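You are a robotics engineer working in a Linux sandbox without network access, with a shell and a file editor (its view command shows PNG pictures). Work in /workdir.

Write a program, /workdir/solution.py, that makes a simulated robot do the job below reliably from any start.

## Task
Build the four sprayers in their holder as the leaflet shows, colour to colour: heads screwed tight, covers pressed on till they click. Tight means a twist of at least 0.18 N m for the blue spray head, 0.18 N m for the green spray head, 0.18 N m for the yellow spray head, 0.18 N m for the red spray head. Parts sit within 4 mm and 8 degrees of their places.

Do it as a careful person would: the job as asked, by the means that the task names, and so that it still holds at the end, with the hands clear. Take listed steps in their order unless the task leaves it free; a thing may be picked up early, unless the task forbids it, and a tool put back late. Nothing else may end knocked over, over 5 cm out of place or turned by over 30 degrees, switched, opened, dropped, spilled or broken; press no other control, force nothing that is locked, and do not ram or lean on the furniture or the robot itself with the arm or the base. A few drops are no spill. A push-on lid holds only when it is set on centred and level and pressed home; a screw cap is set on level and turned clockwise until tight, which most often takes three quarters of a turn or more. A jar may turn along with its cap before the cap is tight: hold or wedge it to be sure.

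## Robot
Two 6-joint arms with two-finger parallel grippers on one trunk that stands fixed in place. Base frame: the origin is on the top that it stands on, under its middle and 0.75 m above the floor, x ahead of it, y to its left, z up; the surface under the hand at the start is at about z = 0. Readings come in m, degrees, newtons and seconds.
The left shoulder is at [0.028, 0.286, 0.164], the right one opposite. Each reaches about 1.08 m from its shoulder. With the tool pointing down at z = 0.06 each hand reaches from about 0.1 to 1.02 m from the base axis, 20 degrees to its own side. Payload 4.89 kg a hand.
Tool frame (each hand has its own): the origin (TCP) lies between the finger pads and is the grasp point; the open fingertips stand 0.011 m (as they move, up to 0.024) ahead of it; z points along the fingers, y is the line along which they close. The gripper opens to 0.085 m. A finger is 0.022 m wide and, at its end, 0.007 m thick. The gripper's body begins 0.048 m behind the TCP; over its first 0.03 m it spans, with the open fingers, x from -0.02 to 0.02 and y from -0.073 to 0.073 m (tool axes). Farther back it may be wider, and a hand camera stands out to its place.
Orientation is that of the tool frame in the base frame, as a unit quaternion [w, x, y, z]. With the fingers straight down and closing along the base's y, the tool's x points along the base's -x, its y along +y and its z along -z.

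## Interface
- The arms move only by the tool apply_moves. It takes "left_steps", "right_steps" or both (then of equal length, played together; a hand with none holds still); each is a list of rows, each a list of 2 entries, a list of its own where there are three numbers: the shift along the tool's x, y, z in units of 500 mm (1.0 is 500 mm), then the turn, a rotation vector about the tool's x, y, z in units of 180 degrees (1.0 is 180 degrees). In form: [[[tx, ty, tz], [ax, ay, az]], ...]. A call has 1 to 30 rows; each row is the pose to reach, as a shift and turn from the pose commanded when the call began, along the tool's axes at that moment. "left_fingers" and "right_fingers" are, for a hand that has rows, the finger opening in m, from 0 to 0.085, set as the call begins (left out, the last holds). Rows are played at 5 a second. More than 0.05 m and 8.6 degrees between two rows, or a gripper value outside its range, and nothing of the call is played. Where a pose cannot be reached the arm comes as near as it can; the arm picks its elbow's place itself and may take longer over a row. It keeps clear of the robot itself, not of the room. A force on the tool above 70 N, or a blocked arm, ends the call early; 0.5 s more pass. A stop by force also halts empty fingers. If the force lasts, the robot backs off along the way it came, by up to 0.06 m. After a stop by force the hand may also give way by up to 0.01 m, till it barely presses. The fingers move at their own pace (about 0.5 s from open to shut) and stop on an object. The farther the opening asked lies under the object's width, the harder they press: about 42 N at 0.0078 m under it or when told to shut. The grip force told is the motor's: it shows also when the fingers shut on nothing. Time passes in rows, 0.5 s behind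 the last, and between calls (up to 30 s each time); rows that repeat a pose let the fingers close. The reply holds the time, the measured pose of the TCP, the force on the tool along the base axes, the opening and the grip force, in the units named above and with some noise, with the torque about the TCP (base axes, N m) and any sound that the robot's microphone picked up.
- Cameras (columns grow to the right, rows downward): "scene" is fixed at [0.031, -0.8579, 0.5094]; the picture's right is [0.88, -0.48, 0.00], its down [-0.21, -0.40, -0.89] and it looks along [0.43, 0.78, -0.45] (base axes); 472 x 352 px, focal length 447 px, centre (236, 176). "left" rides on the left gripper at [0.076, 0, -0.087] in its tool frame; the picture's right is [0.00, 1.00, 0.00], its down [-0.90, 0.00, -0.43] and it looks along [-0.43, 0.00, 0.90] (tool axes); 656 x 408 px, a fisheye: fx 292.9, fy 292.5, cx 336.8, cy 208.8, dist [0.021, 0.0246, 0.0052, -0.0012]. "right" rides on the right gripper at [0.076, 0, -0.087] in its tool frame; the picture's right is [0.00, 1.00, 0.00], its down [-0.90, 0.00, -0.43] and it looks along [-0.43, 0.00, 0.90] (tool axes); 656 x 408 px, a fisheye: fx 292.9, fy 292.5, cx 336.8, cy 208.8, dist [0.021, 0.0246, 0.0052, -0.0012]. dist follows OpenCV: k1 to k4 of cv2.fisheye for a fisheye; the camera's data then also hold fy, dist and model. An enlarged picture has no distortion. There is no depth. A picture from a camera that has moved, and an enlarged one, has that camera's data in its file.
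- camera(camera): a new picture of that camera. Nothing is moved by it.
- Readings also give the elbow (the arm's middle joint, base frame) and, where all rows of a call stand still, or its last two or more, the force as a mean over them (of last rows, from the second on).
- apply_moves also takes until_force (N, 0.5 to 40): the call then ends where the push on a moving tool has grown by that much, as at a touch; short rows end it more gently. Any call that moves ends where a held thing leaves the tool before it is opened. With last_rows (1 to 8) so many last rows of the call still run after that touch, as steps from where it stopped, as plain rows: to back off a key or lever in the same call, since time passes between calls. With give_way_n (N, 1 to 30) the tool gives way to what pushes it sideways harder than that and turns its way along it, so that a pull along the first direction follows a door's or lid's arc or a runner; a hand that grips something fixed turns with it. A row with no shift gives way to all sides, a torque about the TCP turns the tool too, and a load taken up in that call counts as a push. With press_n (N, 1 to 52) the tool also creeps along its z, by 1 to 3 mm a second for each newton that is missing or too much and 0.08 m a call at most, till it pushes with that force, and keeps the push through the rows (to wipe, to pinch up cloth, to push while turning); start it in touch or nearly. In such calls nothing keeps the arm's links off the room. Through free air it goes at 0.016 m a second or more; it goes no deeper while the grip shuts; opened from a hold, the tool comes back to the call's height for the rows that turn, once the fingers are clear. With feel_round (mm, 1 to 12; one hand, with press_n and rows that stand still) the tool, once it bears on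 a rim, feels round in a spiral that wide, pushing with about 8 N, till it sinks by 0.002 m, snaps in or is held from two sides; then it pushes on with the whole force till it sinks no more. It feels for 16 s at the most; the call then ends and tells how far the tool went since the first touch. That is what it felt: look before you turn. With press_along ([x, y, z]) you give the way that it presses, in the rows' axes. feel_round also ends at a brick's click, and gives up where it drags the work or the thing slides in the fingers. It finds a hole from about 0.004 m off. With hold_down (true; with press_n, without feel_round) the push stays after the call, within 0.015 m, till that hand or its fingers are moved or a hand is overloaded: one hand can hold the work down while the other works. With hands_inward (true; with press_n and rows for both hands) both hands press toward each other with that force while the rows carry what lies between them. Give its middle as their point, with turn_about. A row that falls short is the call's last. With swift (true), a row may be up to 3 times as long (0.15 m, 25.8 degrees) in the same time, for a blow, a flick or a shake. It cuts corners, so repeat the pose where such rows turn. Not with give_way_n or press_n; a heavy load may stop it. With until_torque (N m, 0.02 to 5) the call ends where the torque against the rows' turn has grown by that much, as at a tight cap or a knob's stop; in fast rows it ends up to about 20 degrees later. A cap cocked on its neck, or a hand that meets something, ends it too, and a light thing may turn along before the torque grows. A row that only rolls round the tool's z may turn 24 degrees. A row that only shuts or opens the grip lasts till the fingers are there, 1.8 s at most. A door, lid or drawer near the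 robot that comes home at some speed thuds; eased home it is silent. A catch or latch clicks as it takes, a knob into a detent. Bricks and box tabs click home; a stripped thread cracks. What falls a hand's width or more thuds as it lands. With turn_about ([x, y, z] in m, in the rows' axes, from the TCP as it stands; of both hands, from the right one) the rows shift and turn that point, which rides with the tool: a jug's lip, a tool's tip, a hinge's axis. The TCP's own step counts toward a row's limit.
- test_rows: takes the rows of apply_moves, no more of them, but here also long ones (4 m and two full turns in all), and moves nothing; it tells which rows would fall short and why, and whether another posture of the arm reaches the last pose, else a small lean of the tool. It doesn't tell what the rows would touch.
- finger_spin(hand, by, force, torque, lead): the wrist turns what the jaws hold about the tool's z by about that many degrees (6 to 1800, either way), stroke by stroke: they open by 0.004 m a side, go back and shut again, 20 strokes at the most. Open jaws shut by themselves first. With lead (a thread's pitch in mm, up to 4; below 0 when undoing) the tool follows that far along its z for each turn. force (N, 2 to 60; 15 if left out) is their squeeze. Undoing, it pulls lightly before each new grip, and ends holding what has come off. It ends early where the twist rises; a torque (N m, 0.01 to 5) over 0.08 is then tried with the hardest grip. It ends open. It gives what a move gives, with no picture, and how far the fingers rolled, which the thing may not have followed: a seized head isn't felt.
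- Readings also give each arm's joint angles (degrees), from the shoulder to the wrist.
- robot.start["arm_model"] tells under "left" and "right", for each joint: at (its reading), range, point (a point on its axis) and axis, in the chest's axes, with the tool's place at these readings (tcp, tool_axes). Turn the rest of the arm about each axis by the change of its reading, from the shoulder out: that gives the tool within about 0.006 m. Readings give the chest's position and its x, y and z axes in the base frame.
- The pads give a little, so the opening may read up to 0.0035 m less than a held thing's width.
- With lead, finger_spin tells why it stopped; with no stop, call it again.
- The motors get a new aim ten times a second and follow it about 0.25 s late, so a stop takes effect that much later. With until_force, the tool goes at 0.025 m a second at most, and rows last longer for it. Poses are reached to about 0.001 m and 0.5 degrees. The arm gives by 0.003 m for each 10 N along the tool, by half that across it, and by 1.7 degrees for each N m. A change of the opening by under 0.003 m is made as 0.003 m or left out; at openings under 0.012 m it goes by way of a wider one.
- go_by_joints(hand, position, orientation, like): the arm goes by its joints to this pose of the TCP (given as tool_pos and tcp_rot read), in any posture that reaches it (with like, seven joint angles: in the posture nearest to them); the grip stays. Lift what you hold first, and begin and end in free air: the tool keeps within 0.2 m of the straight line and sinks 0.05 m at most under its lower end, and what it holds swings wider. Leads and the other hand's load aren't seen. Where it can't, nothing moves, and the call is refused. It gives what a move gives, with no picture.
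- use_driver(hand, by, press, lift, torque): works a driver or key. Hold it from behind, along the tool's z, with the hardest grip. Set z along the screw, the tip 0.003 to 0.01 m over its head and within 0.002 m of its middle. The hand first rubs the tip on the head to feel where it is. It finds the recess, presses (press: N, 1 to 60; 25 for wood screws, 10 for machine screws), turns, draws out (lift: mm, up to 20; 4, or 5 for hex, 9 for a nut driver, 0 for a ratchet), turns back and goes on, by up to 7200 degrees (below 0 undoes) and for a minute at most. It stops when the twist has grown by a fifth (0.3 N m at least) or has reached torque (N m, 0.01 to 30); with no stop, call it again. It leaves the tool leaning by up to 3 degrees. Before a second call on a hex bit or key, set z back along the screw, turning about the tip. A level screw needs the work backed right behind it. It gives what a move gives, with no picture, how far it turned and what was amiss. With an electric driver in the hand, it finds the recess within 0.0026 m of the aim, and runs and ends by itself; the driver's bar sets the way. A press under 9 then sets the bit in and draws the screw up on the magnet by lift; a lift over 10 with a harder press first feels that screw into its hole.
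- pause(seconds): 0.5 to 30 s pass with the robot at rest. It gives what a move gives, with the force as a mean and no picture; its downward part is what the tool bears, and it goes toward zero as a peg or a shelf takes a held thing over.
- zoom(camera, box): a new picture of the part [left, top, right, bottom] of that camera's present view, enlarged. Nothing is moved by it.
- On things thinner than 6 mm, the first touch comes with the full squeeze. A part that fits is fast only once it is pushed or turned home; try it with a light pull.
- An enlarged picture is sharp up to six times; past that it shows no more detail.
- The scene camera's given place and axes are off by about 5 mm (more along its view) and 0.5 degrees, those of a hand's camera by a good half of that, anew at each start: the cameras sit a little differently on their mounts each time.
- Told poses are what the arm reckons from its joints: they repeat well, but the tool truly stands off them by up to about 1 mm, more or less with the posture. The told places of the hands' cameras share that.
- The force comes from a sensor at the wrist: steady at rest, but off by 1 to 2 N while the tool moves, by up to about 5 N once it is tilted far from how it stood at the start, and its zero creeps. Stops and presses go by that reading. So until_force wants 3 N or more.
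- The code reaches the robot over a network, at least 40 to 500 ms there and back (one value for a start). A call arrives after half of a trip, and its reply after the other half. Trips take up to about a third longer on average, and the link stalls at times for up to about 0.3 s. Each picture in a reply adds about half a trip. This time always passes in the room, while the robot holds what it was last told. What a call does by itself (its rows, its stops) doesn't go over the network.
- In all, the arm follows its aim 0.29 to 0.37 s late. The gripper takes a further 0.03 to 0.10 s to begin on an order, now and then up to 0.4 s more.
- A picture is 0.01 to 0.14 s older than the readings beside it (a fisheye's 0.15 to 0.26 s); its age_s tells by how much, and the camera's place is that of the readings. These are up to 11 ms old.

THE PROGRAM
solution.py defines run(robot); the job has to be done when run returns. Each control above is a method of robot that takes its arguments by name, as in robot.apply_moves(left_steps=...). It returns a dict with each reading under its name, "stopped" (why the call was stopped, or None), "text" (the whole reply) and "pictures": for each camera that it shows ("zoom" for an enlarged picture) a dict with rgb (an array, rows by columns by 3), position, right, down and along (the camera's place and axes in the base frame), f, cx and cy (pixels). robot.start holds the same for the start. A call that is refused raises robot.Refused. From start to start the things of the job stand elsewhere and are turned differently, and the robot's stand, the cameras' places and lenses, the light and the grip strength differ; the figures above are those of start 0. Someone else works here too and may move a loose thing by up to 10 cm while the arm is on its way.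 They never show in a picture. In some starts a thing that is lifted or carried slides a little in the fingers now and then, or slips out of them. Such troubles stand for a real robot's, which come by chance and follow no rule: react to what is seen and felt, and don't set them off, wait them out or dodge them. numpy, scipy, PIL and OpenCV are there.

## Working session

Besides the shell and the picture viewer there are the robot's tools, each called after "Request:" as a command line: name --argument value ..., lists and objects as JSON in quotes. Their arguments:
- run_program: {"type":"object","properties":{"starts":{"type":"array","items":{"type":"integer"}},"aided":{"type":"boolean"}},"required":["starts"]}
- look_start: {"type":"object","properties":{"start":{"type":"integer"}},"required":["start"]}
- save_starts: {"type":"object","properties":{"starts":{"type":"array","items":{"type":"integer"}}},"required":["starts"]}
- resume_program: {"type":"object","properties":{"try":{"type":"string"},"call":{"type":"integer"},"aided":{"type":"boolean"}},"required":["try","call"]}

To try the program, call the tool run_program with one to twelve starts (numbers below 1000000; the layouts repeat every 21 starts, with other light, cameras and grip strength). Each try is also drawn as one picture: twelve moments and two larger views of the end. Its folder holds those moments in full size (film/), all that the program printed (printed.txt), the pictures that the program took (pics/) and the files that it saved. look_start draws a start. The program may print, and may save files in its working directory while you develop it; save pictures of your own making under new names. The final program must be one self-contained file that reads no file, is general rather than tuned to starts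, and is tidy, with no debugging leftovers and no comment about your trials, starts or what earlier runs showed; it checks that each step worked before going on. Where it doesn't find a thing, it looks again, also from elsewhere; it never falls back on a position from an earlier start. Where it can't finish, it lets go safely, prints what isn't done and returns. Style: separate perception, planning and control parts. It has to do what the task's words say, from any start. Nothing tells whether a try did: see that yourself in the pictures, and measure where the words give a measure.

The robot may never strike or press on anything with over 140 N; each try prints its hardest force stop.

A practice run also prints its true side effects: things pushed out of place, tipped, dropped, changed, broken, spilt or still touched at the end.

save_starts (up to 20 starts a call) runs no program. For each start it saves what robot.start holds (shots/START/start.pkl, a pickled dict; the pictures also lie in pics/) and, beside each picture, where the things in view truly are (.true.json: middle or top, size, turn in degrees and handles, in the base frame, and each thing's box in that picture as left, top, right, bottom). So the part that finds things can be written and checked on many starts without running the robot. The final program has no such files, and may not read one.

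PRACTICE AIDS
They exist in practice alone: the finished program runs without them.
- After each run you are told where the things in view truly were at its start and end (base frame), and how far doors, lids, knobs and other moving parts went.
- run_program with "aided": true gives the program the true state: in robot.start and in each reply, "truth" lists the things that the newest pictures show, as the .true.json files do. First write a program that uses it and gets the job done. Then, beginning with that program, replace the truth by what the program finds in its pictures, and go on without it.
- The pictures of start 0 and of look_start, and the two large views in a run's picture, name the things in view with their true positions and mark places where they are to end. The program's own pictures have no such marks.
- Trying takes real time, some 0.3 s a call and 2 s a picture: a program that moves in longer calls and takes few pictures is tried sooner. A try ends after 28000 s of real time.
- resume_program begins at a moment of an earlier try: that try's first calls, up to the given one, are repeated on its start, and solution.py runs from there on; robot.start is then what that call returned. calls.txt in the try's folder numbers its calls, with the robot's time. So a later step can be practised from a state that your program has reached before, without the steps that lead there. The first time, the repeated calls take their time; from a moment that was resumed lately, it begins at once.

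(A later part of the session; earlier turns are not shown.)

```bash
cd /workdir; cat src/f_world.py
```

```text
def paint(canvas, view, shape, pose, tone, corner=(0, 0), scale=1.0):
    """Draws where a shape shows a tone (or any); the canvas begins at a corner of the view and has its own scale."""
    eye = carry(inverse(pose), view.pose[:3, 3])

    def polygon(points):
        return cv2.convexHull((((view.project(carry(pose, points)) - corner + 0.5) * scale - 0.5) * 16).astype(np.float32))

    def fill(outline, value):
        if outline is not None:
            cv2.fillConvexPoly(canvas, np.clip(outline, -1e5, 1e5).astype(np.int32), value, shift=4)

    for solid in sorted(shape.opaque, key=lambda solid: -np.linalg.norm(solid.centre - eye)):
        corners = solid.hull.corners
        fill(polygon(corners), int(tone in (None, solid.tone) or (solid.tone == OWN and tone in COLOURS)))
        if solid.sleeve and abs(eye[2] - solid.centre[2]) > solid.half[2]:
            fill(polygon(corners[(corners[:, 2] > solid.centre[2]) == (eye[2] > solid.centre[2])]), 0)
        if solid.hole is not None:
            upper = solid.hole.corners[:, 2] > solid.centre[2]
            fill(cv2.intersectConvexConvex(polygon(solid.hole.corners[upper]), polygon(solid.hole.corners[~upper]))[1], 0)
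    return canvas


def disc(radius):
    return cv2.getStructuringElement(cv2.MORPH_ELLIPSE, (2 * int(radius) + 1,) * 2)


def marked_point(kind):
    """The middle of the solids by which a kind is seen."""
    corners = np.concatenate([solid.hull.corners for solid in kind.shape.solids if solid.tone in kind.tones])
    return (corners.min(0) + corners.max(0)) / 2


def guesses(thing, view, pixel, count=3):
    """The rest poses in which a thing best explains the patch at a pixel, each with its score."""
    kind, tone, mark = thing.kind, thing.tones[0], marked_point(thing.kind)
    point = view.on_level(pixel, 0.03)
    size = max(np.linalg.norm(solid.hull.corners - mark, axis=1).max() for solid in kind.shape.solids if solid.tone in kind.tones)
    radius = np.linalg.norm(view.project(point + size * unit(np.cross(X, point - view.pose[:3, 3]))) - pixel)
    scale, half, slack = min(1.0, 26 / radius), 50, 22
    corner = pixel - (half + slack) / scale
    warp = np.c_[np.eye(2) * scale, (0.5 - corner) * scale - 0.5]
    seen = membership(tone, view.strength(tone)) * view.open
    seen = cv2.warpAffine(cv2.GaussianBlur(seen, (0, 0), 0.4 / scale), warp, (2 * (half + slack),) * 2)
    reach = int(min(slack, 0.8 * radius * scale))
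    seen = seen[slack - reach:len(seen) - slack + reach, slack - reach:len(seen) - slack + reach]
    scored = []
    for rank, down in enumerate(kind.rests):
        period = (kind.period or 1) if abs(down[2]) > 0.99 else 180 if kind in (BOTTLE, COVER) else 360
        for yaw in np.arange(0, period, 12):
            pose = resting(kind.shape, down, yaw, 0.008 if kind is TUBE and rank == 0 else 0.0)
            height = carry(pose, mark)[2]
            placed = shift(*view.on_level(pixel, height) - carry(pose, mark)) @ pose
            inside = paint(np.zeros((2 * half,) * 2, np.uint8), view, kind.shape, placed, tone, corner + slack / scale, scale)
            if inside.sum() < 6:
                continue
            rim = cv2.dilate(inside, disc(3)) - inside
            scores = cv2.matchTemplate(seen, (inside / inside.sum() - rim / rim.sum()).astype(np.float32), cv2.TM_CCORR)
            _, score, _, place = cv2.minMaxLoc(scores)
            moved = view.on_level(pixel + (np.array(place) - reach) / scale, height) - carry(pose, mark)
            scored.append((score - 0.02 * bool(rank), shift(*moved) @ pose))
    best = []
    for score, pose in sorted(scored, key=lambda entry: -entry[0]):
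        if len(best) < count and score > 0.3 and all(misfit(kind, pose, other)[1] > 30 for _, other in best):
            best.append((score, pose))
    return best


def nearest_twin(kind, pose, reference):
    """The pose, out of those in which a kind looks the same, that is nearest to a reference."""
    if kind in (RING, COVER) and pose[:3, 2] @ reference[:3, 2] < 0:
        pose = pose @ shift(z=2 * kind.shape.centre[2]) @ turn(X, 180)
    offset = heading(inverse(pose) @ reference)
    return pose @ turn(Z, offset - (wrapped(offset, kind.period) if kind.period else 0))


def misfit(kind, pose, reference):
    """Distance and angle between two poses of a kind."""
    mark = shift(*marked_point(kind))
    return separation(nearest_twin(kind, pose, reference) @ mark, reference @ mark)


def share(result):
    return result.agreed.sum() / max(result.expected.sum(), 1)


def support(result):
    """How well the pictures bear a fit out: about one for each view that agrees fully."""
    shares = result.agreed / (result.expected + 12)
    return float(np.maximum(2 * shares - 1, -0.35)[result.expected > 25].sum())


def shown_area(thing, pose, view, others):
    """How many pixels of a view show a thing's tone when it is at a pose."""
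    eye, mark = view.pose[:3, 3], carry(pose, marked_point(thing.kind))
    if not view.faces(mark):
        return 0
    canvas = np.zeros(view.open[::2, ::2].shape, np.uint8)
    pixels = 2 * np.argwhere(paint(canvas, view, thing.kind.shape, pose, thing.tones[0], scale=0.5) & view.open[::2, ::2])
    if not len(pixels):
        return 0
    points = eye + view.rays(pixels[::len(pixels) // 30 + 1, ::-1]) * (np.linalg.norm(mark - eye) - 0.01)
    hidden = np.zeros(len(points), bool)
    for other in in_line(thing, pose, view, others):
        hidden |= other.kind.shape.blocks(carry(inverse(other.pose), eye), carry(inverse(other.pose), points))
    return 4 * len(pixels) * (1 - hidden.mean()) ** 2


def best_views(thing, pose, views, others, count=5):
    """The views that show most of a thing at a pose."""
    areas = np.array([shown_area(thing, pose, view, others) for view in views])
    return [views[k] for k in np.argsort(-areas)[:count] if areas[k] > 40]


def level_under(point, things):
    """The height of the plate that a point is over, or of the table."""
    for thing in things:
        if thing.kind in (RACK, STAND):
            plate = thing.kind.shape.solids[0]
            if np.all(np.abs(carry(inverse(thing.pose), point) - plate.centre)[:2] < plate.half[:2]):
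                return 2 * plate.half[2]
    return 0.0


def nozzle_first(pose, views):
    """A head's colour looks nearly the same from both ends; this is the pose that has the white nozzle right."""
    plate, nozzle = HEAD.shape.solids[2], HEAD.shape.solids[-1]
    poses = pose, pose @ shift(2 * plate.centre[0]) @ turn(Z, 180)
    whiteness = np.zeros(2)
    for view in views:
        pixels = view.project(np.array([carry(p, nozzle.centre + 0.5 * (nozzle.hull.corners - nozzle.centre)) for p in poses]))
        if view.shows(pixels).all():
            whiteness += np.sort(view.sample(WHITE, pixels))[:, -12:].mean(1)
    return poses[whiteness.argmax()]


def settle(thing, pose, views, others, reaches=(7, 3.5, 1.5)):
    """Fits a thing that lies about: flat on the table or on a plate, unless leaning fits clearly better."""
    kind = thing.kind
    pivot = shift(*carry(pose, marked_point(kind)))
    pose = fit(thing, pose, views, others, pivot, leeway((10, 10, 2), (0.01, 0.01, 15)), reaches[:-1]).pose
    if kind is HEAD:
        pose = nozzle_first(pose, views)
    level = level_under(pose[:3, 3], others) if kind.pinches else 0.0
    lowered = shift(z=level - carry(pose, kind.shape.corners)[:, 2].min()) @ pose
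    flat = fit(thing, lowered, views, others, pivot, leeway((10, 10, 0.01), (0.01, 0.01, 15)), reaches[-2:])
    if 0.25 < share(flat) < 0.92 and kind.pinches and len(views) > 1:
        leaning = fit(thing, pose, views, others, pivot, leeway((10, 10, 6), (10, 10, 15)), (6, *reaches[-2:]))
        if share(leaning) > share(flat) + 0.08 and carry(leaning.pose, kind.shape.corners)[:, 2].min() > -3 * MM:
            return leaning
    return flat


def closeness(thing, pose, view):
    """How exactly a thing's outline at a pose lies on the borders in a view, from 0 to 1."""
    outlines = outlines_of(thing, pose, [view], (), 1.5 * MM)
    return np.concatenate([[0], *(o.found * tukey(o.errors(pose), 0.7 * MM + 1 / o.scale) for o in outlines)]).mean()


def fit_in_hand(part, tool, view):
    """The pose of a held part: where it was taken if the picture bears that out, else where it has slid to."""
    pivot = tool @ shift(z=0.018)
    kept = fit(part, part.pose, [view], (), pivot, leeway((1.5, 0.7, 0.3), (0.01, 0.3, 0.5)), (4, 2, 1.2, 0.8))
    if part.kind is TUBE or kept.expected.sum() < 20:
        return kept.pose
    slid = fit(part, part.pose, [view], (), pivot, leeway((2, 0.7, 4), (0.01, 5, 0.5)), (9, 6, 3, 1.5, 0.8))
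    best = slid if closeness(part, slid.pose, view) > closeness(part, kept.pose, view) + 0.05 else kept
    return best.pose if share(best) > 0.35 else None


class World:
    """What is known of the things on the table."""

    def __init__(self, fixtures=()):
        self.fixtures = fixtures
        self.holder, self.rack, self.stand, self.leaflet = map(Thing, (HOLDER, RACK, STAND, LEAFLET))
        self.parts = [Thing(kind, "" if kind is TUBE else colour) for kind in STEPS for colour in COLOURS]
        self.wall = 0.53    # no part of an arm may go farther to the left
        self.shunned = []   # arms with tool poses at which they have had trouble

    @property
    def known(self):
        return [thing for thing in (self.holder, self.rack, self.stand, self.leaflet, *self.parts) if thing.pose is not None]

    @property
    def loose(self):
        return [part for part in self.parts if part.pose is not None and not part.fitted]

    @property
    def missing(self):
        return [thing for thing in (self.stand, self.rack, *self.parts) if thing.pose is None]

    def fitted(self, kind, colour):
        """The part of a kind that is on the sprayer of a colour, or None."""
        return next((part for part in self.parts if part.kind is kind and part.colour == colour and part.fitted), None)

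    def seat(self, kind, colour):
        """The pose in which a part of a kind ends on the sprayer of a colour."""
        if kind is COVER:
            return self.fitted(HEAD, colour).pose @ shift(4.05 * MM, 0, COVER.seat - HEAD.seat)
        return self.holder.pose @ shift((COLOURS.index(colour) - 1.5) * POCKET_PITCH, 0, kind.seat)

    def find_on_seat(self, part, views):
        """Looks whether a part that went missing over its seat is in it or is caught on it."""
        kind = part.kind
        for colour in COLOURS if kind is TUBE else [part.colour]:
            if self.fitted(kind, colour) or (kind is COVER and not self.fitted(HEAD, colour)):
                continue
            seat = self.seat(kind, colour)
            if np.linalg.norm((seat - part.last_pose)[:2, 3]) > 0.03:
                continue
            finds = []
            for height in kind.bears, kind.entry:
                pose = shift(*seat[:3, 3] + height * Z) @ turn(Z, heading(part.last_pose))
                pivot, showing = shift(*carry(pose, marked_point(kind))), best_views(part, pose, views, self.known)
                finds.append(fit(part, pose, showing, self.known, pivot, leeway((3, 3, 2), (3, 3, 5)), (6, 3, 1.5)))
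            best = max(finds, key=support)
            if support(best) > 0.5 and share(best) > 0.6:
                home = not kind.bears and misfit(kind, best.pose, seat)[0] < 4 * MM
                part.pose, part.fitted, part.colour = nearest_twin(kind, seat, best.pose) if home else best.pose, home, colour

    def unexplained(self, view, tone):
        """Patches of a tone over the table that no known thing accounts for."""
        covered = np.zeros(view.open.shape, np.uint8)
        for thing in self.known:
            drawn = None if thing.kind is LEAFLET or tone == GREY or (thing.kind, tone) == (HOLDER, BLACK) else tone
            if drawn in (None, *thing.tones) and view.faces(thing.centre):
                covered |= paint(np.zeros_like(covered), view, thing.kind.shape, thing.pose, drawn)
        mask = cv2.morphologyEx(view.mask(tone).astype(np.uint8), cv2.MORPH_CLOSE, disc(1)) > cv2.dilate(covered, disc(3))
        found = []
        for pixel, area in patches(mask, core=view.strength(tone) > np.interp(0.85, (0, 1), TONE_RAMPS[tone])):
            point = view.on_level(pixel, 0.14 if tone == BLACK else 0.02)
            sight = point - view.pose[:3, 3]
            size = area * (sight @ view.pose[:3, 2]) ** 3 / np.linalg.norm(sight) / view.focal.prod()
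            least, most = {GREY: (4000, 40000), BLACK: (120, 900)}.get(tone, (120, 5000))
            if -0.12 < point[0] < 0.76 and -0.72 < point[1] < self.wall + 0.03 and least < size / MM ** 2 < most:
                found.append((pixel, point, size))
        return found

    def detect(self, views, wanted):
        """Looks for the wanted things among the unexplained patches and notes where they are."""
        for tone in (GREY, *COLOURS, BLACK) * 2:
            tried, finds = [], []
            while missing := {thing.kind: thing for thing in wanted if thing.pose is None and thing.tones[0] == tone}:
                seeds = [(size / np.linalg.norm(point - view.pose[:3, 3]) ** 2, view, pixel) for view in views
                         for pixel, point, size in self.unexplained(view, tone)
                         if not any(view is old and np.linalg.norm(pixel - place) < 8 for old, place in tried)]
                sure = False
                for _, view, pixel in sorted(seeds, key=lambda seed: -seed[0])[:40 - len(tried)]:
                    tried.append((view, pixel))
                    find = self._explain(missing.values(), view, pixel, views)
                    finds += [find] if find else []
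                    if sure := bool(find) and support(find[1]) > 1.2 and share(find[1]) > 0.8:
                        break
                finds = [(kind, result) for kind, result in finds if kind in missing and self._vacant(kind, result.pose)]
                if not finds:
                    break
                kind, result = finds[-1] if sure else max(finds, key=lambda find: support(find[1]))
                missing[kind].pose = result.pose

    def _explain(self, things, seed_view, pixel, views):
        """The kind and fit that best explain a patch, or None."""
        ranked = sorted(((score, thing, pose) for thing in things for score, pose in guesses(thing, seed_view, pixel)),
                        key=lambda entry: -entry[0])
        finds = []
        for score, thing, pose in ranked[:5]:
            if score > ranked[0][0] - 0.2:
                result = settle(thing, pose, best_views(thing, pose, views, self.known), self.known)
                if support(result) > 0.6 and share(result) > 0.6 and (result.agreed > 15).sum() >= 2:
                    finds.append((thing.kind, result))
                    if share(result) > 0.93:
                        break
        return max(finds, key=lambda find: share(find[1]), default=None)

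    def _vacant(self, kind, pose):
        mark = carry(pose, marked_point(kind))
        return all(np.linalg.norm(carry(thing.pose, marked_point(thing.kind)) - mark) > 0.018
                   for thing in self.parts if thing.pose is not None)

    def refit(self, thing, views, spread=None, reaches=(5, 2.5, 1.2)):
        """Fits a known thing anew. True: it is there; False: it is not; None: the views do not tell."""
        if spread is None:
            leaning = 3 * (min(angle_between(thing.pose[:3, :3] @ down, -Z) for down in thing.kind.rests[:3]) > 0.5)
            spread = leeway((4, 4, 0.01), (0.01 + leaning, 0.01 + leaning, 5))
        pivot = shift(*carry(thing.pose, marked_point(thing.kind)))
        result = fit(thing, thing.pose, views, self.known, pivot, spread, reaches)
        if result.expected.sum() < 40:
            return None
        if share(result) < 0.5:
            return False
        thing.pose = result.pose
        return True

    def review(self, views, near, radius):
        """Checks the loose parts near a point, and forgets where those are that have gone."""
        for part in sorted(self.loose, key=lambda part: np.linalg.norm(part.centre - near)):
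            if np.linalg.norm((part.centre - near)[:2]) < radius:
                showing = best_views(part, part.pose, views, self.known, 3)
                if showing and self.refit(part, showing) is False:
                    part.forget()

    def find_leaflet(self, views):
        """Finds the leaflet behind the holder by its print."""
        def on_sheet(lines):
            points = np.concatenate([np.linspace((0, -a, z), (0, -b, z), (b - a) // 16) for a, b, z in lines])
            return carry(LEAFLET_LEAN, points * MM)

        ink, paper = on_sheet(LEAFLET_INK), on_sheet(LEAFLET_PAPER)
        best = shift(*self.holder.pose[:3, 3] + 0.18 * X)
        for step, count in ((0.008, 15), (0.002, 3)):
            steps = np.arange(-count, count + 1) * step
            poses = np.array([best @ shift(x, y) @ turn(Z, yaw) for yaw in np.arange(-5, 6) * step * 250
                              for x in steps[np.abs(steps) < 0.06] for y in steps])
            totals, counts = np.zeros((2, 2, len(poses)))
            for view in views:
                if view.shows(view.project(carry(best, paper))).mean() > 0.4:
                    for k, points in enumerate((ink, paper)):
                        pixels = view.project(points @ np.swapaxes(poses[:, :3, :3], 1, 2) + poses[:, None, :3, 3])
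                        shown = view.shows(pixels)
                        totals[k] += (view.sample(PRINT, pixels) * shown).sum(1)
                        counts[k] += shown.sum(1)
            contrast = np.subtract(*totals / (counts + 10))
            best = poses[contrast.argmax()]
        self.leaflet.pose = best if contrast.max() > 0.2 else None

    def find_wall(self, views):
        """Finds the left edge of the table, along which the wall runs."""
        across = self.holder.pose[1, 3] + np.arange(0.42, 0.9, 0.003)
        grid = np.stack(np.meshgrid(np.linspace(0.15, 0.6, 24), across, 0), -1)[:, :, 0]
        grey, counts = np.zeros((2, len(across)))
        for view in views:
            pixels = view.project(grid)
            shown = view.shows(pixels)
            grey += (membership(GREY, view.sample(GREY, pixels)) * shown).sum(1)
            counts += shown.sum(1)
        beyond = (grey > 0.5 * counts) | (counts < 10)
        self.wall = max(self.wall, across[np.argmax(beyond) if beyond.any() else -1] + 0.012)
```

```bash
cd /workdir; cat src/g1_planning.py src/g2_transfer.py
```

```text
# ======================================================================
# Planning
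# ======================================================================

# An obstacle: a box about the origin of its pose, with rounded upright edges, grown by pad.
Box = namedtuple("Box", "pose half corner pad", defaults=(0.0, 0.0))

FAR = 0.04          # gaps wider than this are not told apart
TRAVEL_GAP = 0.025  # kept from everything on the way from place to place
LINK_GAP = 0.012    # kept between the arm's links and everything


def block(x, y, z, pad=0.0, frame=np.eye(4)):
    low, high = np.array([x, y, z], float).T
    return Box(frame @ shift(*(low + high) / 2), (high - low) / 2, 0.0, pad)


def boxes_of(shape, pose):
    return [Box(pose @ shift(*solid.centre), solid.half, solid.corner) for solid in shape.solids]


def boxes_round(spheres, pad=0.0):
    return [Box(shift(*sphere[:3]), np.zeros(3), 0.0, sphere[3] + pad) for sphere in spheres]


MAST = [Box(shift(z=0.05), np.array([0.053, 0.053, 0.05]), 0.053, 0.002),
        block((-0.12, 0.088), (-0.03, 0.03), (0.07, 0.105), 0.004),
        block((-0.02, 0.02), (-0.02, 0.02), (0, 0.9), 0.015, shift(z=0.1) @ turn(Y, -14)),
        block((-0.3, -0.05), (-0.08, 0.08), (0.8, 1.0))]


def room(world):
    """The furniture, and the space that is left alone because it is not looked into."""
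    boxes = [*MAST, *world.fixtures, block((-2, 2), (world.wall, 2), (-1, 2)), block((-2, -0.3), (-2, 2), (-1, 2)),
             block((-2, 2), (-2, -0.72), (-1, 0.38))]
    foot = world.leaflet.pose
    if foot is None:
        return boxes + [block((0.45, 2), (-2, 2), (-1, 0.27))]
    across = (-0.212, 0.212)
    return boxes + [block((0, 0.1), across, (0, 0.312), 0.004, foot @ LEAFLET_LEAN),
                    block((0, 0.2), across, (0, 0.004), 0.002, foot),
                    block((0.2, 2), (-2, 2), (-1, 0.28), 0.0, foot)]


def scenery(world, without=()):
    """Everything that an arm has to keep clear of, but for the other arm and the given things."""
    unsure = [block((-0.03, 0.03), (-0.03, 0.03), (0, 2 * part.kind.shape.radius), frame=shift(*part.centre[:2]))
              for part in world.missing if part.last_pose is not None]
    return room(world) + unsure + [box for thing in world.known if thing.kind is not LEAFLET and thing not in without
                                   for box in boxes_of(thing.kind.shape, thing.pose)]


class Obstacles:
    def __init__(self, boxes):
        poses, self.half, self.corner, self.pad = map(np.array, zip(*boxes))
        self.axes, self.centres = poses[:, :3, :3], poses[:, :3, 3]
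        self.extent = np.einsum("bij,bj->bi", np.abs(self.axes), self.half) + self.pad[:, None] + FAR

    def gap(self, spheres):
        """The least distance from each set of spheres (sets x spheres x 4) to any box, at most FAR."""
        centres, radii = spheres[..., :3], spheres[..., 3:]
        low, high = (centres - radii).min(1)[:, None], (centres + radii).max(1)[:, None]
        sets, box = np.nonzero(np.all((low < self.centres + self.extent) & (high > self.centres - self.extent), -1))
        beyond = np.abs((centres[sets] - self.centres[box, None]) @ self.axes[box]) - self.half[box, None]
        corner = self.corner[box, None]
        level = self._outside(beyond[..., 0] + corner, beyond[..., 1] + corner) - corner
        distance = (self._outside(level, beyond[..., 2]) - radii[sets, :, 0]).min(1) - self.pad[box]
        gaps = np.full(len(spheres), FAR)
        np.minimum.at(gaps, sets, distance)
        return gaps

    @staticmethod
    def _outside(a, b):
        return np.hypot(np.maximum(a, 0), np.maximum(b, 0)) + np.minimum(np.maximum(a, b), 0)


def sphere_gap(a, b):
    """The least distance between two sets of spheres, for each of their leading rows."""
    squares = (a[..., :3] ** 2).sum(-1)[..., None] + (b[..., :3] ** 2).sum(-1)[..., None, :]
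    distance = np.sqrt(np.maximum(squares - 2 * a[..., :3] @ np.swapaxes(b[..., :3], -1, -2), 0))
    return (distance - a[..., 3, None] - b[..., None, :, 3]).min((-1, -2))


@lru_cache(maxsize=None)
def skin(kind):
    """Small spheres that cover a part."""
    points = np.concatenate([np.linspace(*solid.hull.edges[:2], 12).reshape(-1, 3) for solid in kind.shape.solids])
    points = points[np.unique(np.round(points / 0.014), axis=0, return_index=True)[1]]
    return np.c_[points, np.full(len(points), 3 * MM)]


def hand_with(opening, kind=None, held=None):
    """The hand as spheres, with a part that it holds at the given pose in the tool frame."""
    hand = hand_spheres(round(opening, 3))
    return hand if kind is None else np.concatenate([hand, carry_spheres(held, skin(kind))])


class Space:
    """Where one arm can be and go among some obstacles."""

    def __init__(self, linkage, boxes):
        self.linkage, self.obstacles = linkage, Obstacles(boxes)

    def gaps(self, joints, hand, table_pad=0.0):
        """The hand's distance from the nearest thing for each row of joint angles; below zero if a link is too near."""
        upper, fore, wrist = self.linkage.spheres(joints)
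        hand = carry_spheres(self.linkage.pose(joints), hand)
        links = np.min([self.obstacles.gap(part) for part in (upper[:, 3:], fore, wrist)], axis=0)
        links = np.min([links, wrist[..., 2].min(1) - 0.06, sphere_gap(wrist, upper),
                        sphere_gap(hand, np.concatenate([upper, fore], 1))], axis=0) - LINK_GAP
        gaps = np.minimum(self.obstacles.gap(hand), (hand[..., 2] - hand[..., 3]).min(1) - table_pad)
        return np.where(links < 0, np.minimum(links, gaps), gaps)

    def along(self, poses, hand, table_pad=0.0):
        """The least gap along a run of tool poses; minus infinity if the arm cannot follow it."""
        joints = self.linkage.solve(poses)
        if not np.all(np.abs(np.diff(joints, axis=0, prepend=joints[:1])) < 40):
            return -np.inf
        return self.gaps(joints, hand, table_pad).min()

    def rests(self, hand, roll=0.0):
        """The postures in which the arm can wait out of the other one's way."""
        rests = np.array([[pan, lift, bend, lift + bend, 90, roll] for pan in range(-90, 151, 15)
                          for lift, bend in ((0, 85), (-20, 85), (-30, 115), (-5, 50))], float)
        return rests[self.gaps(rests, hand) > TRAVEL_GAP]

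    def reach(self, pose, way, hand, gap=4 * MM):
        """How much of a straight way (base axes) the hand can go from a pose, as the pose where it then is."""
        poses = np.array([shift(*way * share) @ pose for share in np.linspace(0, 1, int(np.linalg.norm(way) / 0.015) + 2)])
        joints = self.linkage.solve(poses)
        free = np.logical_and.accumulate(np.all(np.abs(np.diff(joints, axis=0, prepend=joints[:1])) < 15, axis=1))
        gaps = self.gaps(joints[free], hand)
        return poses[max(np.logical_and.accumulate(gaps >= min(gap, gaps[:1].sum() - MM)).sum() - 1, 0)]

    def route(self, start, goal, hand):
        """Joint angles to pass through in straight lines from start to goal, or None."""
        ends = np.array([start, goal])
        return self._search(ends, hand, TRAVEL_GAP) or self._search(ends, hand, TRAVEL_GAP / 2)

    def _search(self, ends, hand, gap):
        """The shortest way between two postures that keeps a gap from everything, but for near its ends."""
        points, allowed = self.linkage.pose(ends)[:, :3, 3], self.gaps(ends, hand) - 2 * MM

        def free(joints):
            away = np.linalg.norm(self.linkage.pose(joints)[:, None, :3, 3] - points, axis=2)
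            return self.gaps(joints, hand) >= np.minimum((allowed + 0.2 * np.maximum(away - 0.02, 0)).min(1), gap)

        def passable(a, b):
            joints = np.linspace(a, b, int(np.abs(a - b).max() / 1.5) + 2)
            return free(joints[2::6]).all() and free(joints).all()

        if passable(*ends):
            return list(ends)
        nodes = self._waypoints(ends)
        nodes = np.concatenate([ends, nodes[free(nodes)]])
        cost = np.linalg.norm((nodes[:, None] - nodes) * [1, 1.5, 1, 0.4, 0.4, 0.2], axis=2) + 15
        known = set()
        for _ in range(600):
            previous = dijkstra(cost, indices=1, return_predecessors=True)[1]
            if previous[0] < 0:
                break
            path = [0]
            while path[-1] != 1:
                path.append(previous[path[-1]])
            for a, b in zip(path, path[1:]):
                if (a, b) not in known and not passable(nodes[a], nodes[b]):
                    cost[a, b] = cost[b, a] = 0
                    break
                known.add((a, b))
            else:
                return list(nodes[path])
        return None

    def _waypoints(self, ends):
        """Postures worth passing through: above and round both ends, and with the fingers down over the table."""
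        ways = [rise * Z for rise in (0.05, 0.12, 0.22)] + [0.07 * Z + 0.09 * side for side in (X, -X, Y, -Y)]
        near = self.linkage.solve([shift(*way) @ pose for pose in self.linkage.pose(ends) for way in ways])
        raised = [end - [0, lift, 0, lift * level, 0, 0] for end in ends for lift in (8, 20) for level in (0, 1)]
        over = self.linkage.solve([pointing_down(x, y, z) for x in (0.2, 0.33, 0.46) for y in np.linspace(-0.45, 0.45, 7)
                                   for z in (0.3, 0.45)])
        over[:, 5] = ends[:, 5].mean()
        nodes = np.concatenate([near, raised, over])
        return nodes[np.all((nodes > self.linkage.LOW) & (nodes < self.linkage.HIGH), axis=1)]


class Workspace(Space):
    """Where one arm can work while the other one waits out of its way."""

    def __init__(self, world, linkages, linkage, without=()):
        self.world, self.other = world, linkages[linkage is linkages[0]]
        super().__init__(linkage, scenery(world, without) + boxes_round([self.other.column]))

    @cached_property
    def _berths(self):
        return self.other.bulk(Space(self.other, scenery(self.world)).rests(hand_with(0.085)))

    def crowding(self, pose):
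        """A cost that grows as the tool at a pose leaves the other arm less room to wait in."""
        gap = sphere_gap(self._berths, self.linkage.bulk(self.linkage.solve(pose))).max(initial=0)
        return 25 * max(0.1 - gap, 0) if gap > 0.055 else np.inf

    def effort(self, poses, wariness=5.0):
        """What it costs to work with the tool at each of some poses, and more where that has given trouble."""
        here, above = (self.linkage.strain(self.linkage.solve(shift(z=rise) @ poses)) for rise in (0, 0.11))
        costs = slant_of(poses) / 25 + here + np.fmin(above, 2)
        for linkage, pose in self.world.shunned:
            if linkage is self.linkage:
                near = np.linalg.norm((poses - pose)[..., :3, 3], axis=-1) < 0.02
                costs[near & (np.linalg.norm((poses - pose)[..., :3, :3], axis=(-1, -2)) < 0.6)] += wariness
        return costs


def slant_of(poses):
    """How far tool poses lean from straight down."""
    return np.degrees(np.arccos(np.clip(-poses[..., 2, 2], -1, 1)))


def tool_path(linkage, corners):
    """Tool poses, each within one row of the last, along straight lines through joint space."""
    poses = []
    for a, b in zip(corners, corners[1:]):
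        fine = linkage.pose(np.linspace(a, b, 41))
        steps = np.array([separation(p, q) for p, q in zip(fine, fine[1:])]) / [0.04, 7.5]
        rows = np.r_[0, np.cumsum(np.maximum(steps.max(1), np.abs(a - b).max() / 40 / 10) + 1e-6)]
        shares = np.interp(np.linspace(0, rows[-1], int(rows[-1]) + 2)[1:], rows, np.linspace(0, 1, 41))
        poses += [*linkage.pose(a + shares[:, None] * (b - a)), fine[-1]]
    return poses


Grip = namedtuple("Grip", "tool width cost")   # tool: the TCP's pose in the part's axes
Pick = namedtuple("Pick", "cost opening")
Transfer = namedtuple("Transfer", "cost linkage part grip opening goal release")

LEAST_GAP = 1.2 * MM
LIFT = 0.065


@lru_cache(maxsize=None)
def grips(kind):
    """All the ways in which the hand fits round a part."""
    found = []
    for pinch in kind.pinches:
        width = pinch.width * MM
        upright = shift(*np.multiply(pinch.point, MM)) @ pointing_down(0, 0, 0, np.degrees(np.arctan2(-pinch.axis[0], pinch.axis[1])))
        for spin, tilt, (rank, depth) in itertools.product(range(0, 360, 180 if kind.period else 15), range(-170, 181, 10),
                                                           enumerate(pinch.depths)):
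            tool = upright @ turn(Z, spin) @ turn(Y, tilt) @ shift(z=depth * MM - fingertip(width))
            found.append(Grip(tool, width, pinch.cost + 0.7 * rank + abs(tilt) / 18))
    part = Obstacles(boxes_of(kind.shape, np.eye(4)))
    return [grip for grip in found if part.gap(carry_spheres(grip.tool, hand_with(grip.width + 3 * MM))[None])[0] > -0.3 * MM]


def tightness(gap):
    return np.inf if gap < LEAST_GAP else 4 * max(1 - gap / 0.01, 0) ** 1.5


def run_of(pose, way):
    return np.array([shift(*way * share) @ pose for share in (0, 0.1, 0.25, 0.45, 0.7, 1)])


def way_out(part, pose):
    """The way from a grip at a pose up to where the fingertips are clear of the part."""
    across = pose[:3, 1]
    up = unit(Z - across * across[2])
    spheres = carry_spheres(pose, hand_with(0.0))
    depth = (carry(part.pose, part.kind.shape.corners) @ up).max() - (spheres[:, :3] @ up - spheres[:, 3]).min()
    return up * (depth + 0.012)


def widest_opening(space, pose, way, width):
    """The best opening with which the empty hand comes to a grip or leaves it."""
    choices = [Pick(np.inf, 0.085)]
    for cost, room_ in ((0, 0.02), (0.7, 0.013), (2, 0.007)):
        opening = min(width + room_, 0.085)
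        if cost < min(choices).cost:
            choices.append(Pick(cost + tightness(space.along(run_of(pose, way), hand_with(opening), -FAR)), opening))
    return min(choices)


def pick_cost(space, part, grip):
    """What it costs to take a part with a grip, and with which opening."""
    pose, hand = part.pose @ grip.tool, hand_with(grip.width)
    spheres = carry_spheres(pose, hand)
    if (spheres[:, 2] - spheres[:, 3]).min() < 1.5 * MM:
        return Pick(np.inf, 0.085)
    coming = widest_opening(space, pose, way_out(part, pose), grip.width)
    if np.isinf(coming.cost):
        return coming
    leaving = 0.3 * tightness(space.along(run_of(pose, LIFT * Z), hand, -FAR))
    return Pick(coming.cost + leaving + space.crowding(pose), coming.opening)


def place_cost(space, pose, width, rise):
    """What it costs to set a part down with the tool at a pose, and how wide the fingers then open."""
    hand = hand_with(width)
    spheres = carry_spheres(pose, hand)
    if (spheres[:, 2] - spheres[:, 3]).min() < 1.5 * MM:
        return Pick(np.inf, 0.085)
    coming = 0.3 * tightness(space.along(run_of(pose, rise * Z), hand, -FAR))
    if np.isinf(coming):
        return Pick(np.inf, 0.085)
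    leaving = widest_opening(space, pose, LIFT * Z, width)
    return Pick(coming + leaving.cost + space.crowding(pose), leaving.opening)


def winding_room(linkage, joints):
    """How far the wrist can still roll clockwise, as seen from above."""
    return linkage.HIGH[5] - 4 - joints[..., 5] * linkage.mirror[1]


def plan_transfer(world, linkages, part, goals, fitting, without=()):
    """The cheapest way to bring a part to one of some goals with one grip, or None."""
    kind, goals, best = part.kind, np.array(goals), None
    usable = [grip for grip in grips(kind) if slant_of(part.pose @ grip.tool) < 62 and abs((part.pose @ grip.tool)[2, 1]) < 0.5]
    if fitting and kind is HEAD:
        usable = [grip for grip in usable if grip.width < 0.03]   # wider fingers would sweep its neighbours as it turns
    if not usable or not len(goals):
        return None
    tools = np.array([grip.tool for grip in usable])
    for linkage in linkages:
        space = Workspace(world, linkages, linkage, (part, *without))
        starts, ends = part.pose @ tools, goals @ tools[:, None]
        first, last = linkage.solve(starts)[:, None], linkage.solve(ends)
        costs = (np.array([grip.cost for grip in usable]) + space.effort(starts, np.inf))[:, None] + space.effort(ends)
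        costs += np.abs(first[..., 5] - last[..., 5]) / 250
        costs[slant_of(ends) > (kind.slant if fitting else 60) + 2] = np.nan
        if fitting and kind is HEAD:
            costs += np.where(winding_room(linkage, last) < 60, 4, 0)
        picks, places = {}, {}
        for k, goal in zip(*np.unravel_index(np.argsort(costs, None), costs.shape)):
            limit = best.cost if best else np.inf
            if not costs[k, goal] < limit:
                break
            if k not in picks:
                picks[k] = pick_cost(space, part, usable[k])
            if costs[k, goal] + picks[k].cost >= limit:
                continue
            key = (ends[k, goal].round(3) + 0.0).tobytes(), usable[k].width
            if key not in places:
                places[key] = place_cost(space, ends[k, goal], usable[k].width, kind.rise if fitting else LIFT)
            total = costs[k, goal] + picks[k].cost + places[key].cost
            if total < limit:
                best = Transfer(total, linkage, part, usable[k], picks[k].opening, goals[goal], places[key].opening)
    return best


def probes(kind, tool, rings):
    """Offsets from a seat at which to try a part, likeliest first: it is less sure along the fingers' flats than across."""
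    grid = [(i + j / 2, j * np.sqrt(0.75)) for i, j in itertools.product(range(-2 * rings, 2 * rings + 1), repeat=2)]
    grid = sorted(grid, key=lambda point: np.hypot(point[0], 1.4 * point[1]))[:3 * rings * (rings + 1) + 1]
    across = unit(tool[:3, 1] * [1, 1, 0])
    return kind.play * np.array(grid) @ [np.cross(across, Z), across]


def way_in(kind, seat, offset):
    """A part's poses on its way down to a seat and a little beyond, close together where it may touch."""
    heights = [kind.entry + 0.01]
    while heights[-1] > -8 * MM:
        near = min(abs(heights[-1] - level) for level in (kind.entry, kind.bears)) < 6 * MM
        heights.append(heights[-1] - (1.5 if near else 4.5) * MM)
    # A tube that hangs askew is guided by the neck once its tip is in, so the hand comes back to the middle.
    shares = np.minimum(np.divide(heights, kind.entry - 0.02), 1) if kind is TUBE else np.ones(len(heights))
    return [shift(*offset * share + height * Z) @ seat for height, share in zip(heights, shares)]


def plan_release(world, linkages, linkage, part, grip):
    """The way to lay a part that is in the hand on a free spot, or None."""
    space = Workspace(world, linkages, linkage, (part,))
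    for goals in layouts(part.kind, free_spots(world, part)):
        ends = np.array(goals).reshape(-1, 4, 4) @ grip.tool
        costs = space.effort(ends)
        for k in np.argsort(costs)[:np.isfinite(costs).sum()]:
            place = place_cost(space, ends[k], grip.width, LIFT)
            if place.cost < 3:
                return Transfer(place.cost, linkage, part, grip, place.opening, goals[k], place.opening)
    return None


def twins(kind, pose):
    """The poses in which a kind looks as it does at the given one."""
    return [pose @ turn(Z, angle) for angle in np.arange(0, 360, kind.period or 15)]


def free_spots(world, part, count=8):
    """Places on the table, best first, that leave room round a part for the hand."""
    grid = np.stack(np.meshgrid(np.arange(0.14, 0.62, 0.02), np.arange(-0.5, 0.5, 0.02)), -1).reshape(-1, 2)
    reach = part.kind.shape.radius if part.kind is not BOTTLE else 0.04
    columns = balls(np.c_[grid, 0.01 + 0 * grid[:, 0]], np.c_[grid, 0.13 + 0 * grid[:, 0]], 4, reach + 0.015)
    gaps = Obstacles(scenery(world, (part,))).gap(columns)
    scores = np.where(gaps > 0, gaps - 0.06 * np.linalg.norm(grid - [0.3, 0], axis=1), -np.inf)
    spots = []
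    while len(spots) < count and np.isfinite(scores.max()):
        spots.append(grid[scores.argmax()])
        scores[np.linalg.norm(grid - spots[-1], axis=1) < 0.1] = -np.inf
    return spots


def layouts(kind, spots):
    """For each way in which a kind can be laid down, upright first, its poses on some spots."""
    return [[shift(*spot) @ resting(kind.shape, down, yaw) for spot in spots for yaw in range(0, 360, 30)]
            for down in kind.rests[kind is TUBE:3]]


def plan_detour(world, linkages, part, seats):
    """The way to lay a part on a free spot from which it can be taken better, or None."""
    rests = layouts(part.kind, free_spots(world, part))
    upright = [] if part.kind is TUBE else rests.pop(0)

    def helps(pose):
        trial = Thing(part.kind, part.colour, pose)
        return any(plan_transfer(world, linkages, trial, goals, goals is seats, (part,)) for goals in (seats, upright))

    if transfer := plan_transfer(world, linkages, part, upright, False):
        return transfer
    for goals in rests:
        if plan_transfer(world, linkages, part, goals, False):
            if transfer := plan_transfer(world, linkages, part, list(itertools.islice(filter(helps, goals), 6)), False):
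                return transfer
    return None


def plan_clearing(world, linkages, part):
    """The way to move aside a loose neighbour that keeps the hand from a part, or None."""
    near = [other for other in world.parts if other is not part and other.pose is not None and not other.fitted
            and np.linalg.norm(other.centre - part.centre) < 0.16]
    for other in sorted(near, key=lambda other: np.linalg.norm(other.centre - part.centre)):
        if plan_transfer(world, linkages, part, [part.pose], fitting=False, without=(other,)):
            for goals in layouts(other.kind, free_spots(world, other)):
                if transfer := plan_transfer(world, linkages, other, goals, False):
                    return transfer
    return None


def plan_vantage(world, linkages, point, eyes):
    """An arm and a posture that give a good view of a point, away from some earlier camera places."""
    poses = np.array([pointing_down(*point[:2], 0.34, yaw) @ shift(back, side) for yaw in range(0, 360, 30)
                      for back in (-0.1, 0.03, 0.14) for side in (-0.15, 0, 0.15)])
    cameras = poses[:, :3] @ [0.076, 0, -0.087, 1]
    costs = np.abs(np.linalg.norm((cameras - point)[:, :2], axis=1) - 0.12) * 10
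    for eye in eyes:
        costs[np.linalg.norm(cameras - eye, axis=1) < 0.14] += 10
    best = np.inf, None, None
    for linkage in linkages:
        joints = linkage.solve(poses)
        valid = np.isfinite(joints[:, 0])
        if valid.any():
            gaps = Workspace(world, linkages, linkage).gaps(joints[valid], hand_with(0.085))
            total = np.where(gaps > TRAVEL_GAP, costs[valid] + linkage.strain(joints[valid]) + np.abs(joints[valid, 5]) / 300
                             + np.linalg.norm(point - linkage.column[:3]), np.inf)
            if total.min() < best[0]:
                best = total.min(), linkage, joints[valid][total.argmin()]
    return best[1:]
```

```bash
cd /workdir; cat src/h_control.py src/i_cell.py
```

```text
# ======================================================================
# Control
# ======================================================================

class Trouble(Exception):
    """A step did not go as planned."""


class Mishap(Trouble):
    """Trouble that came by chance and says nothing against the plan."""


class Link:
    """The robot, with its latest readings."""

    def __init__(self, robot):
        self.robot, self.readings = robot, dict(robot.start)
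        self.sounds = ""

    def call(self, control, **arguments):
        try:
            reply = getattr(self.robot, control)(**arguments)
        except self.robot.Refused as refusal:
            raise Trouble(f"{control} was refused: {refusal}") from None
        self.readings.update(reply)
        self.sounds += str(reply.get("heard", ""))
        return reply


class Arm:
    """Moves one arm through given tool poses and takes pictures with its camera."""

    CAMERA = shift(0.076, 0, -0.087) @ turn(Y, -25.5) @ turn(Z, 90)
    FOCAL, MIDDLE, SIZE = 293, np.array([336, 208]), np.array([656, 408])

    def __init__(self, link, side):
        self.link, self.side = link, side
        self.linkage, self.lens = Linkage(side, link.readings), Lens()
        self.load = None   # the part in the fingers
        self.grip = None   # how it is held
        self.way_back = None   # the transfer that puts it back where it was
        self.aim = self.pose   # the pose last commanded; the measured one scatters round it

    def reading(self, name):
        return np.array(self.link.readings[f"{self.side}_{name}"], float)

    @property
    def pose(self):
        pose = shift(*self.reading("tool_pos"))
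        pose[:3, :3] = Rotation.from_quat(np.roll(self.reading("tcp_rot"), -1)).as_matrix()
        return pose

    @property
    def joints(self):
        return np.delete(self.reading("joint angles"), 2)

    @property
    def opening(self):
        return float(np.clip(self.reading("gripper_width"), 0, 0.085))

    @property
    def hand(self):
        if self.load is None:
            return hand_with(self.opening)
        return hand_with(self.opening, self.load.kind, inverse(self.grip.tool))

    def pinches(self, width):
        """Whether the fingers press on something of about this width."""
        return self.reading("grasp_force") > 10 and -5.5 * MM < self.opening - width < 3.5 * MM

    @property
    def spheres(self):
        return self.linkage.all_spheres(self.joints, round(self.opening, 3))

    def play(self, poses, fingers=None, **options):
        """Goes through the poses, one a row, and tells why the robot stopped early, or None."""
        poses = list(poses)
        while poses:
            steps = []
            while poses and len(steps) < 30 and separation(self.aim, poses[0])[1] < 170:
                end = squared(poses.pop(0))
                steps.append(inverse(self.aim) @ end)
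            arguments = {f"{self.side}_steps": [[(s[:3, 3] / 0.5).tolist(), (rotation_vector(s) / 180).tolist()] for s in steps]}
            if fingers is not None:
                arguments[f"{self.side}_fingers"] = float(fingers)
            stopped = self.link.call("apply_moves", **arguments, **options)["stopped"]
            self.aim = self.pose if stopped else end
            self._follow_load()
            if stopped:
                return stopped
        return None

    def _follow_load(self):
        part = self.load
        if part is None:
            return
        part.pose = self.aim @ inverse(self.grip.tool)
        if not self.pinches(self.grip.width):
            self.grip = self.grip._replace(width=self.opening)
            if self.opening < 4 * MM:
                self.load = None
                part.forget()
            raise Mishap(f"the {part} has slipped")

    def move(self, poses, fingers=None):
        """Goes through the poses in free air."""
        stopped = self.play(poses, fingers)
        distance, angle = separation(self.pose, poses[-1])
        self.aim = between(self.aim, self.pose, 0.3 if distance < 3 * MM and angle < 1.5 else 1)
        if stopped or distance > 0.012 or angle > 4:
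            raise Trouble(f"the {self.side} arm did not arrive: {stopped or 'it fell short'}")

    def line(self, target):
        self.move(straight(self.aim, target, 0.035))

    def hop(self, target):
        """Goes to a pose nearby: first up, then across, then down."""
        height = max(self.aim[2, 3], target[2, 3])
        corners = [self.aim, *(shift(z=height - pose[2, 3]) @ pose for pose in (self.aim, target)), target]
        self.move([pose for a, b in zip(corners, corners[1:]) for pose in straight(a, b, 0.035)])

    def feel(self, poses, force=4):
        """Goes slowly down through the poses. True if something was touched on the way."""
        touched = bool(self.play(poses, until_force=force))
        if touched:
            nearest = min(poses, key=lambda pose: separation(pose, self.pose)[0])
            self.aim = shift(z=self.pose[2, 3] - nearest[2, 3]) @ nearest
            self._follow_load()
        return touched

    def feel_to(self, target, force=4, step=4.5 * MM):
        return self.feel(straight(self.aim, target, step), force)

    def set_fingers(self, opening):
        self.play([self.aim], opening)
        for _ in range(3):
            if abs(self.opening - opening) > 3 * MM and (opening > self.opening or self.reading("grasp_force") < 20):
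                self.play([self.aim] * 2, opening)

    def pixels(self, points):
        """Roughly where points show in the camera's picture."""
        local = carry(inverse(self.pose @ self.CAMERA), np.reshape(points, (-1, 3)))
        return self.MIDDLE + self.FOCAL * np.arctan2(np.hypot(*local.T[:2]), local[:, 2])[:, None] * unit(local[:, :2])

    def zoom_box(self, points, field):
        """The box of the camera's picture that shows some points and at least a field of view."""
        pixels = np.clip(self.pixels(points), 0, self.SIZE)
        width = np.clip(np.ptp(pixels, axis=0).max() + 30, self.FOCAL * np.radians(field), 380)
        half = width / 2 * self.SIZE / self.SIZE[0]
        middle = np.clip((pixels.min(0) + pixels.max(0)) / 2, half + 1, self.SIZE - half - 1)
        return [*(middle - half).tolist(), *(middle + half).tolist()]


class Cell:
    """Both arms at their table: moves them clear of everything, and keeps the world up to date."""

    # Where the right hand looks from for a view of the whole table: x, y, heading and lean.
    SURVEY = ((0.44, -0.08, 90, 0), (0.45, -0.32, 0, 0), (0.38, -0.24, -90, -8), (0.36, -0.27, -155, -12))

    def __init__(self, robot):
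        self.link = Link(robot)
        self.arms = [Arm(self.link, side) for side in ("right", "left")]
        self.linkages = [arm.linkage for arm in self.arms]
        feet = [Box(shift(*linkage.column[:2], 0.02), np.array([0.078, 0.078, 0.02]), 0.078) for linkage in self.linkages]
        self.world = World(feet + boxes_round([(*robot.start["pictures"]["scene"]["position"], 0.12)]))
        left = self.arms[1].spheres
        self.world.wall = max(self.world.wall, (left[:, 1] + left[:, 3]).max())
        self.unseen = [block((0.2, 2), (-0.33, 0.33), (0, 0.16))]

    def arm_of(self, linkage):
        return self.arms[self.linkages.index(linkage)]

    def other(self, arm):
        return self.arms[arm is self.arms[0]]

    def space(self, arm, without=(), alone=False):
        """Where an arm can be; alone, as if the other one were out of its way."""
        other = self.other(arm)
        boxes = boxes_round([other.linkage.column]) if alone else boxes_round(other.spheres, 0.015)
        return Space(arm.linkage, scenery(self.world, (arm.load, *without)) + self.unseen + boxes)

    def make_room(self, arm, postures):
        """Takes the other arm out of the way of an arm that is to pass through some postures."""
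        other = self.other(arm)
        postures = [arm.joints, *(joints for joints in postures if np.isfinite(joints[0]))]
        swept = np.concatenate([arm.linkage.all_spheres(np.linspace(a, b, int(np.abs(a - b).max() / 12) + 2), 0.085)[:, ::2]
                                for a, b in zip(postures, postures[1:] + postures[-1:])]).reshape(-1, 4)
        now = sphere_gap(other.spheres, swept)
        if now > 0.07:
            return
        space = self.space(other)
        rests = space.rests(other.hand, np.clip(other.joints[5], -90, 90))
        gaps = np.array([sphere_gap(other.linkage.all_spheres(rest, 0.085), swept) for rest in rests])
        costs = np.abs(rests - other.joints).max(1) / 1500 - np.minimum(gaps, 0.16)
        for k in np.argsort(costs)[:6]:
            if gaps[k] > now + 0.01 and (route := space.route(other.joints, rests[k], other.hand)):
                return other.move(tool_path(other.linkage, route))

    def travel(self, arm, pose, fingers=None, then=()):
        """Takes the tool to a pose through free air; then lists poses that it will go to afterwards."""
        joints = arm.linkage.solve(pose)
        if not np.isfinite(joints[0]):
            raise Trouble(f"the {arm.side} arm cannot reach that far")
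        self.make_room(arm, arm.linkage.solve([pose, *then]))
        hand = arm.hand if fingers is None else np.concatenate([arm.hand, hand_with(fingers)])
        space = self.space(arm)
        route = space.gaps(joints[None], hand)[0] > -2 * MM and space.route(arm.joints, joints, hand)
        if not route:
            raise Trouble(f"the {arm.side} arm finds no free way")
        arm.move(tool_path(arm.linkage, route), fingers)

    def rise(self, arm, height, without=()):
        """Draws the hand straight up until all of it and its load is above a height, or as far as there is room."""
        spheres = carry_spheres(arm.aim, arm.hand)
        needed = height - (spheres[:, 2] - spheres[:, 3]).min()
        if needed > 2 * MM:
            arm.line(self.space(arm, without).reach(arm.aim, needed * Z, hand_with(arm.opening)))

    def look(self, arm, points, field=40):
        picture = self.link.call("zoom", camera=arm.side, box=arm.zoom_box(points, field))["pictures"]["zoom"]
        return View(picture, arm.lens, np.concatenate([each.spheres for each in self.arms]))

    def sweep(self, arm, offset=np.eye(4)):
        """Views of an arm's half of the table."""
        sign, views = arm.linkage.mirror[1], []
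        for x, y, yaw, lean in self.SURVEY:
            pose = pointing_down(x, y * sign, 0.42, yaw * sign) @ turn(Y, lean) @ offset
            if self.space(arm, alone=True).along(pose[None], arm.hand) > 0.01:
                self.travel(arm, pose)
                views += [self.look(arm, carry(arm.pose, (0.02, side, 0.45)), 58) for side in (-0.27, 0.27)]
        return views

    def survey(self):
        """Finds the holder, learns the cameras from it, and finds everything else."""
        world, seen = self.world, []
        for arm in self.arms:
            arm.line(shift(z=max(0.45 - arm.pose[2, 3], 0)) @ arm.pose)
        for arm in self.arms:
            views = self.sweep(arm)
            arm.lens.table = table_colour(views)
            for offset in shift(), shift(0.04, 0.04, 0.05), shift(-0.04, -0.04, -0.04):
                if world.holder.pose is None:
                    views += self.sweep(arm, offset) if offset[:3, 3].any() else []
                    world.holder.pose = spot_holder(views)
            if world.holder.pose is None:
                raise Trouble("the holder is nowhere to be seen")
            calibrate(arm.lens, views, world.holder)
            middle = carry(world.holder.pose, (-0.05, 0, 0.23))
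            for yaw in -90, 90:
                self.travel(arm, pointing_down(*middle, yaw * arm.linkage.mirror[1]) @ shift(-0.04))
                views.append(self.look(arm, carry(world.holder.pose, (-0.05, -0.03, 0.04)), 66))
            if calibrate(arm.lens, views, world.holder) < 0.4:
                raise Trouble("the holder does not look as it should")
            seen += views
        world.find_leaflet(seen)
        world.find_wall(seen)
        world.detect(seen, world.missing)
        self.unseen = []
        self.search_table(world.missing)

    def search(self, part):
        """Looks for a part that has gone missing: round where it last was, then over the whole table."""
        world, point, views = self.world, part.centre * [1, 1, 0], []
        for _ in range(4):
            linkage, joints = plan_vantage(world, self.linkages, point, [view.pose[:3, 3] for view in views])
            if linkage:
                self.travel(self.arm_of(linkage), linkage.pose(joints))
                views.append(self.look(self.arm_of(linkage), point + 0.04 * Z, 62))
            if len(views) > 1:
                world.find_on_seat(part, views)
                world.review(views, point, 0.2)
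                world.detect(views, world.missing)
            if part.pose is not None:
                return
        self.search_table([part], views)
        part.last_pose = None

    def search_table(self, things, views=()):
        """Looks over the whole table, from more than one place, until some things are found."""
        world, views = self.world, list(views)
        for offset, arm in itertools.product((shift(0.03, -0.05, 0.04), shift(-0.05, 0.05, -0.03)), self.arms):
            if any(thing.pose is None for thing in things):
                views += self.sweep(arm, offset)
                world.review(views, world.holder.centre, 2)
                world.detect(views, world.missing)
```

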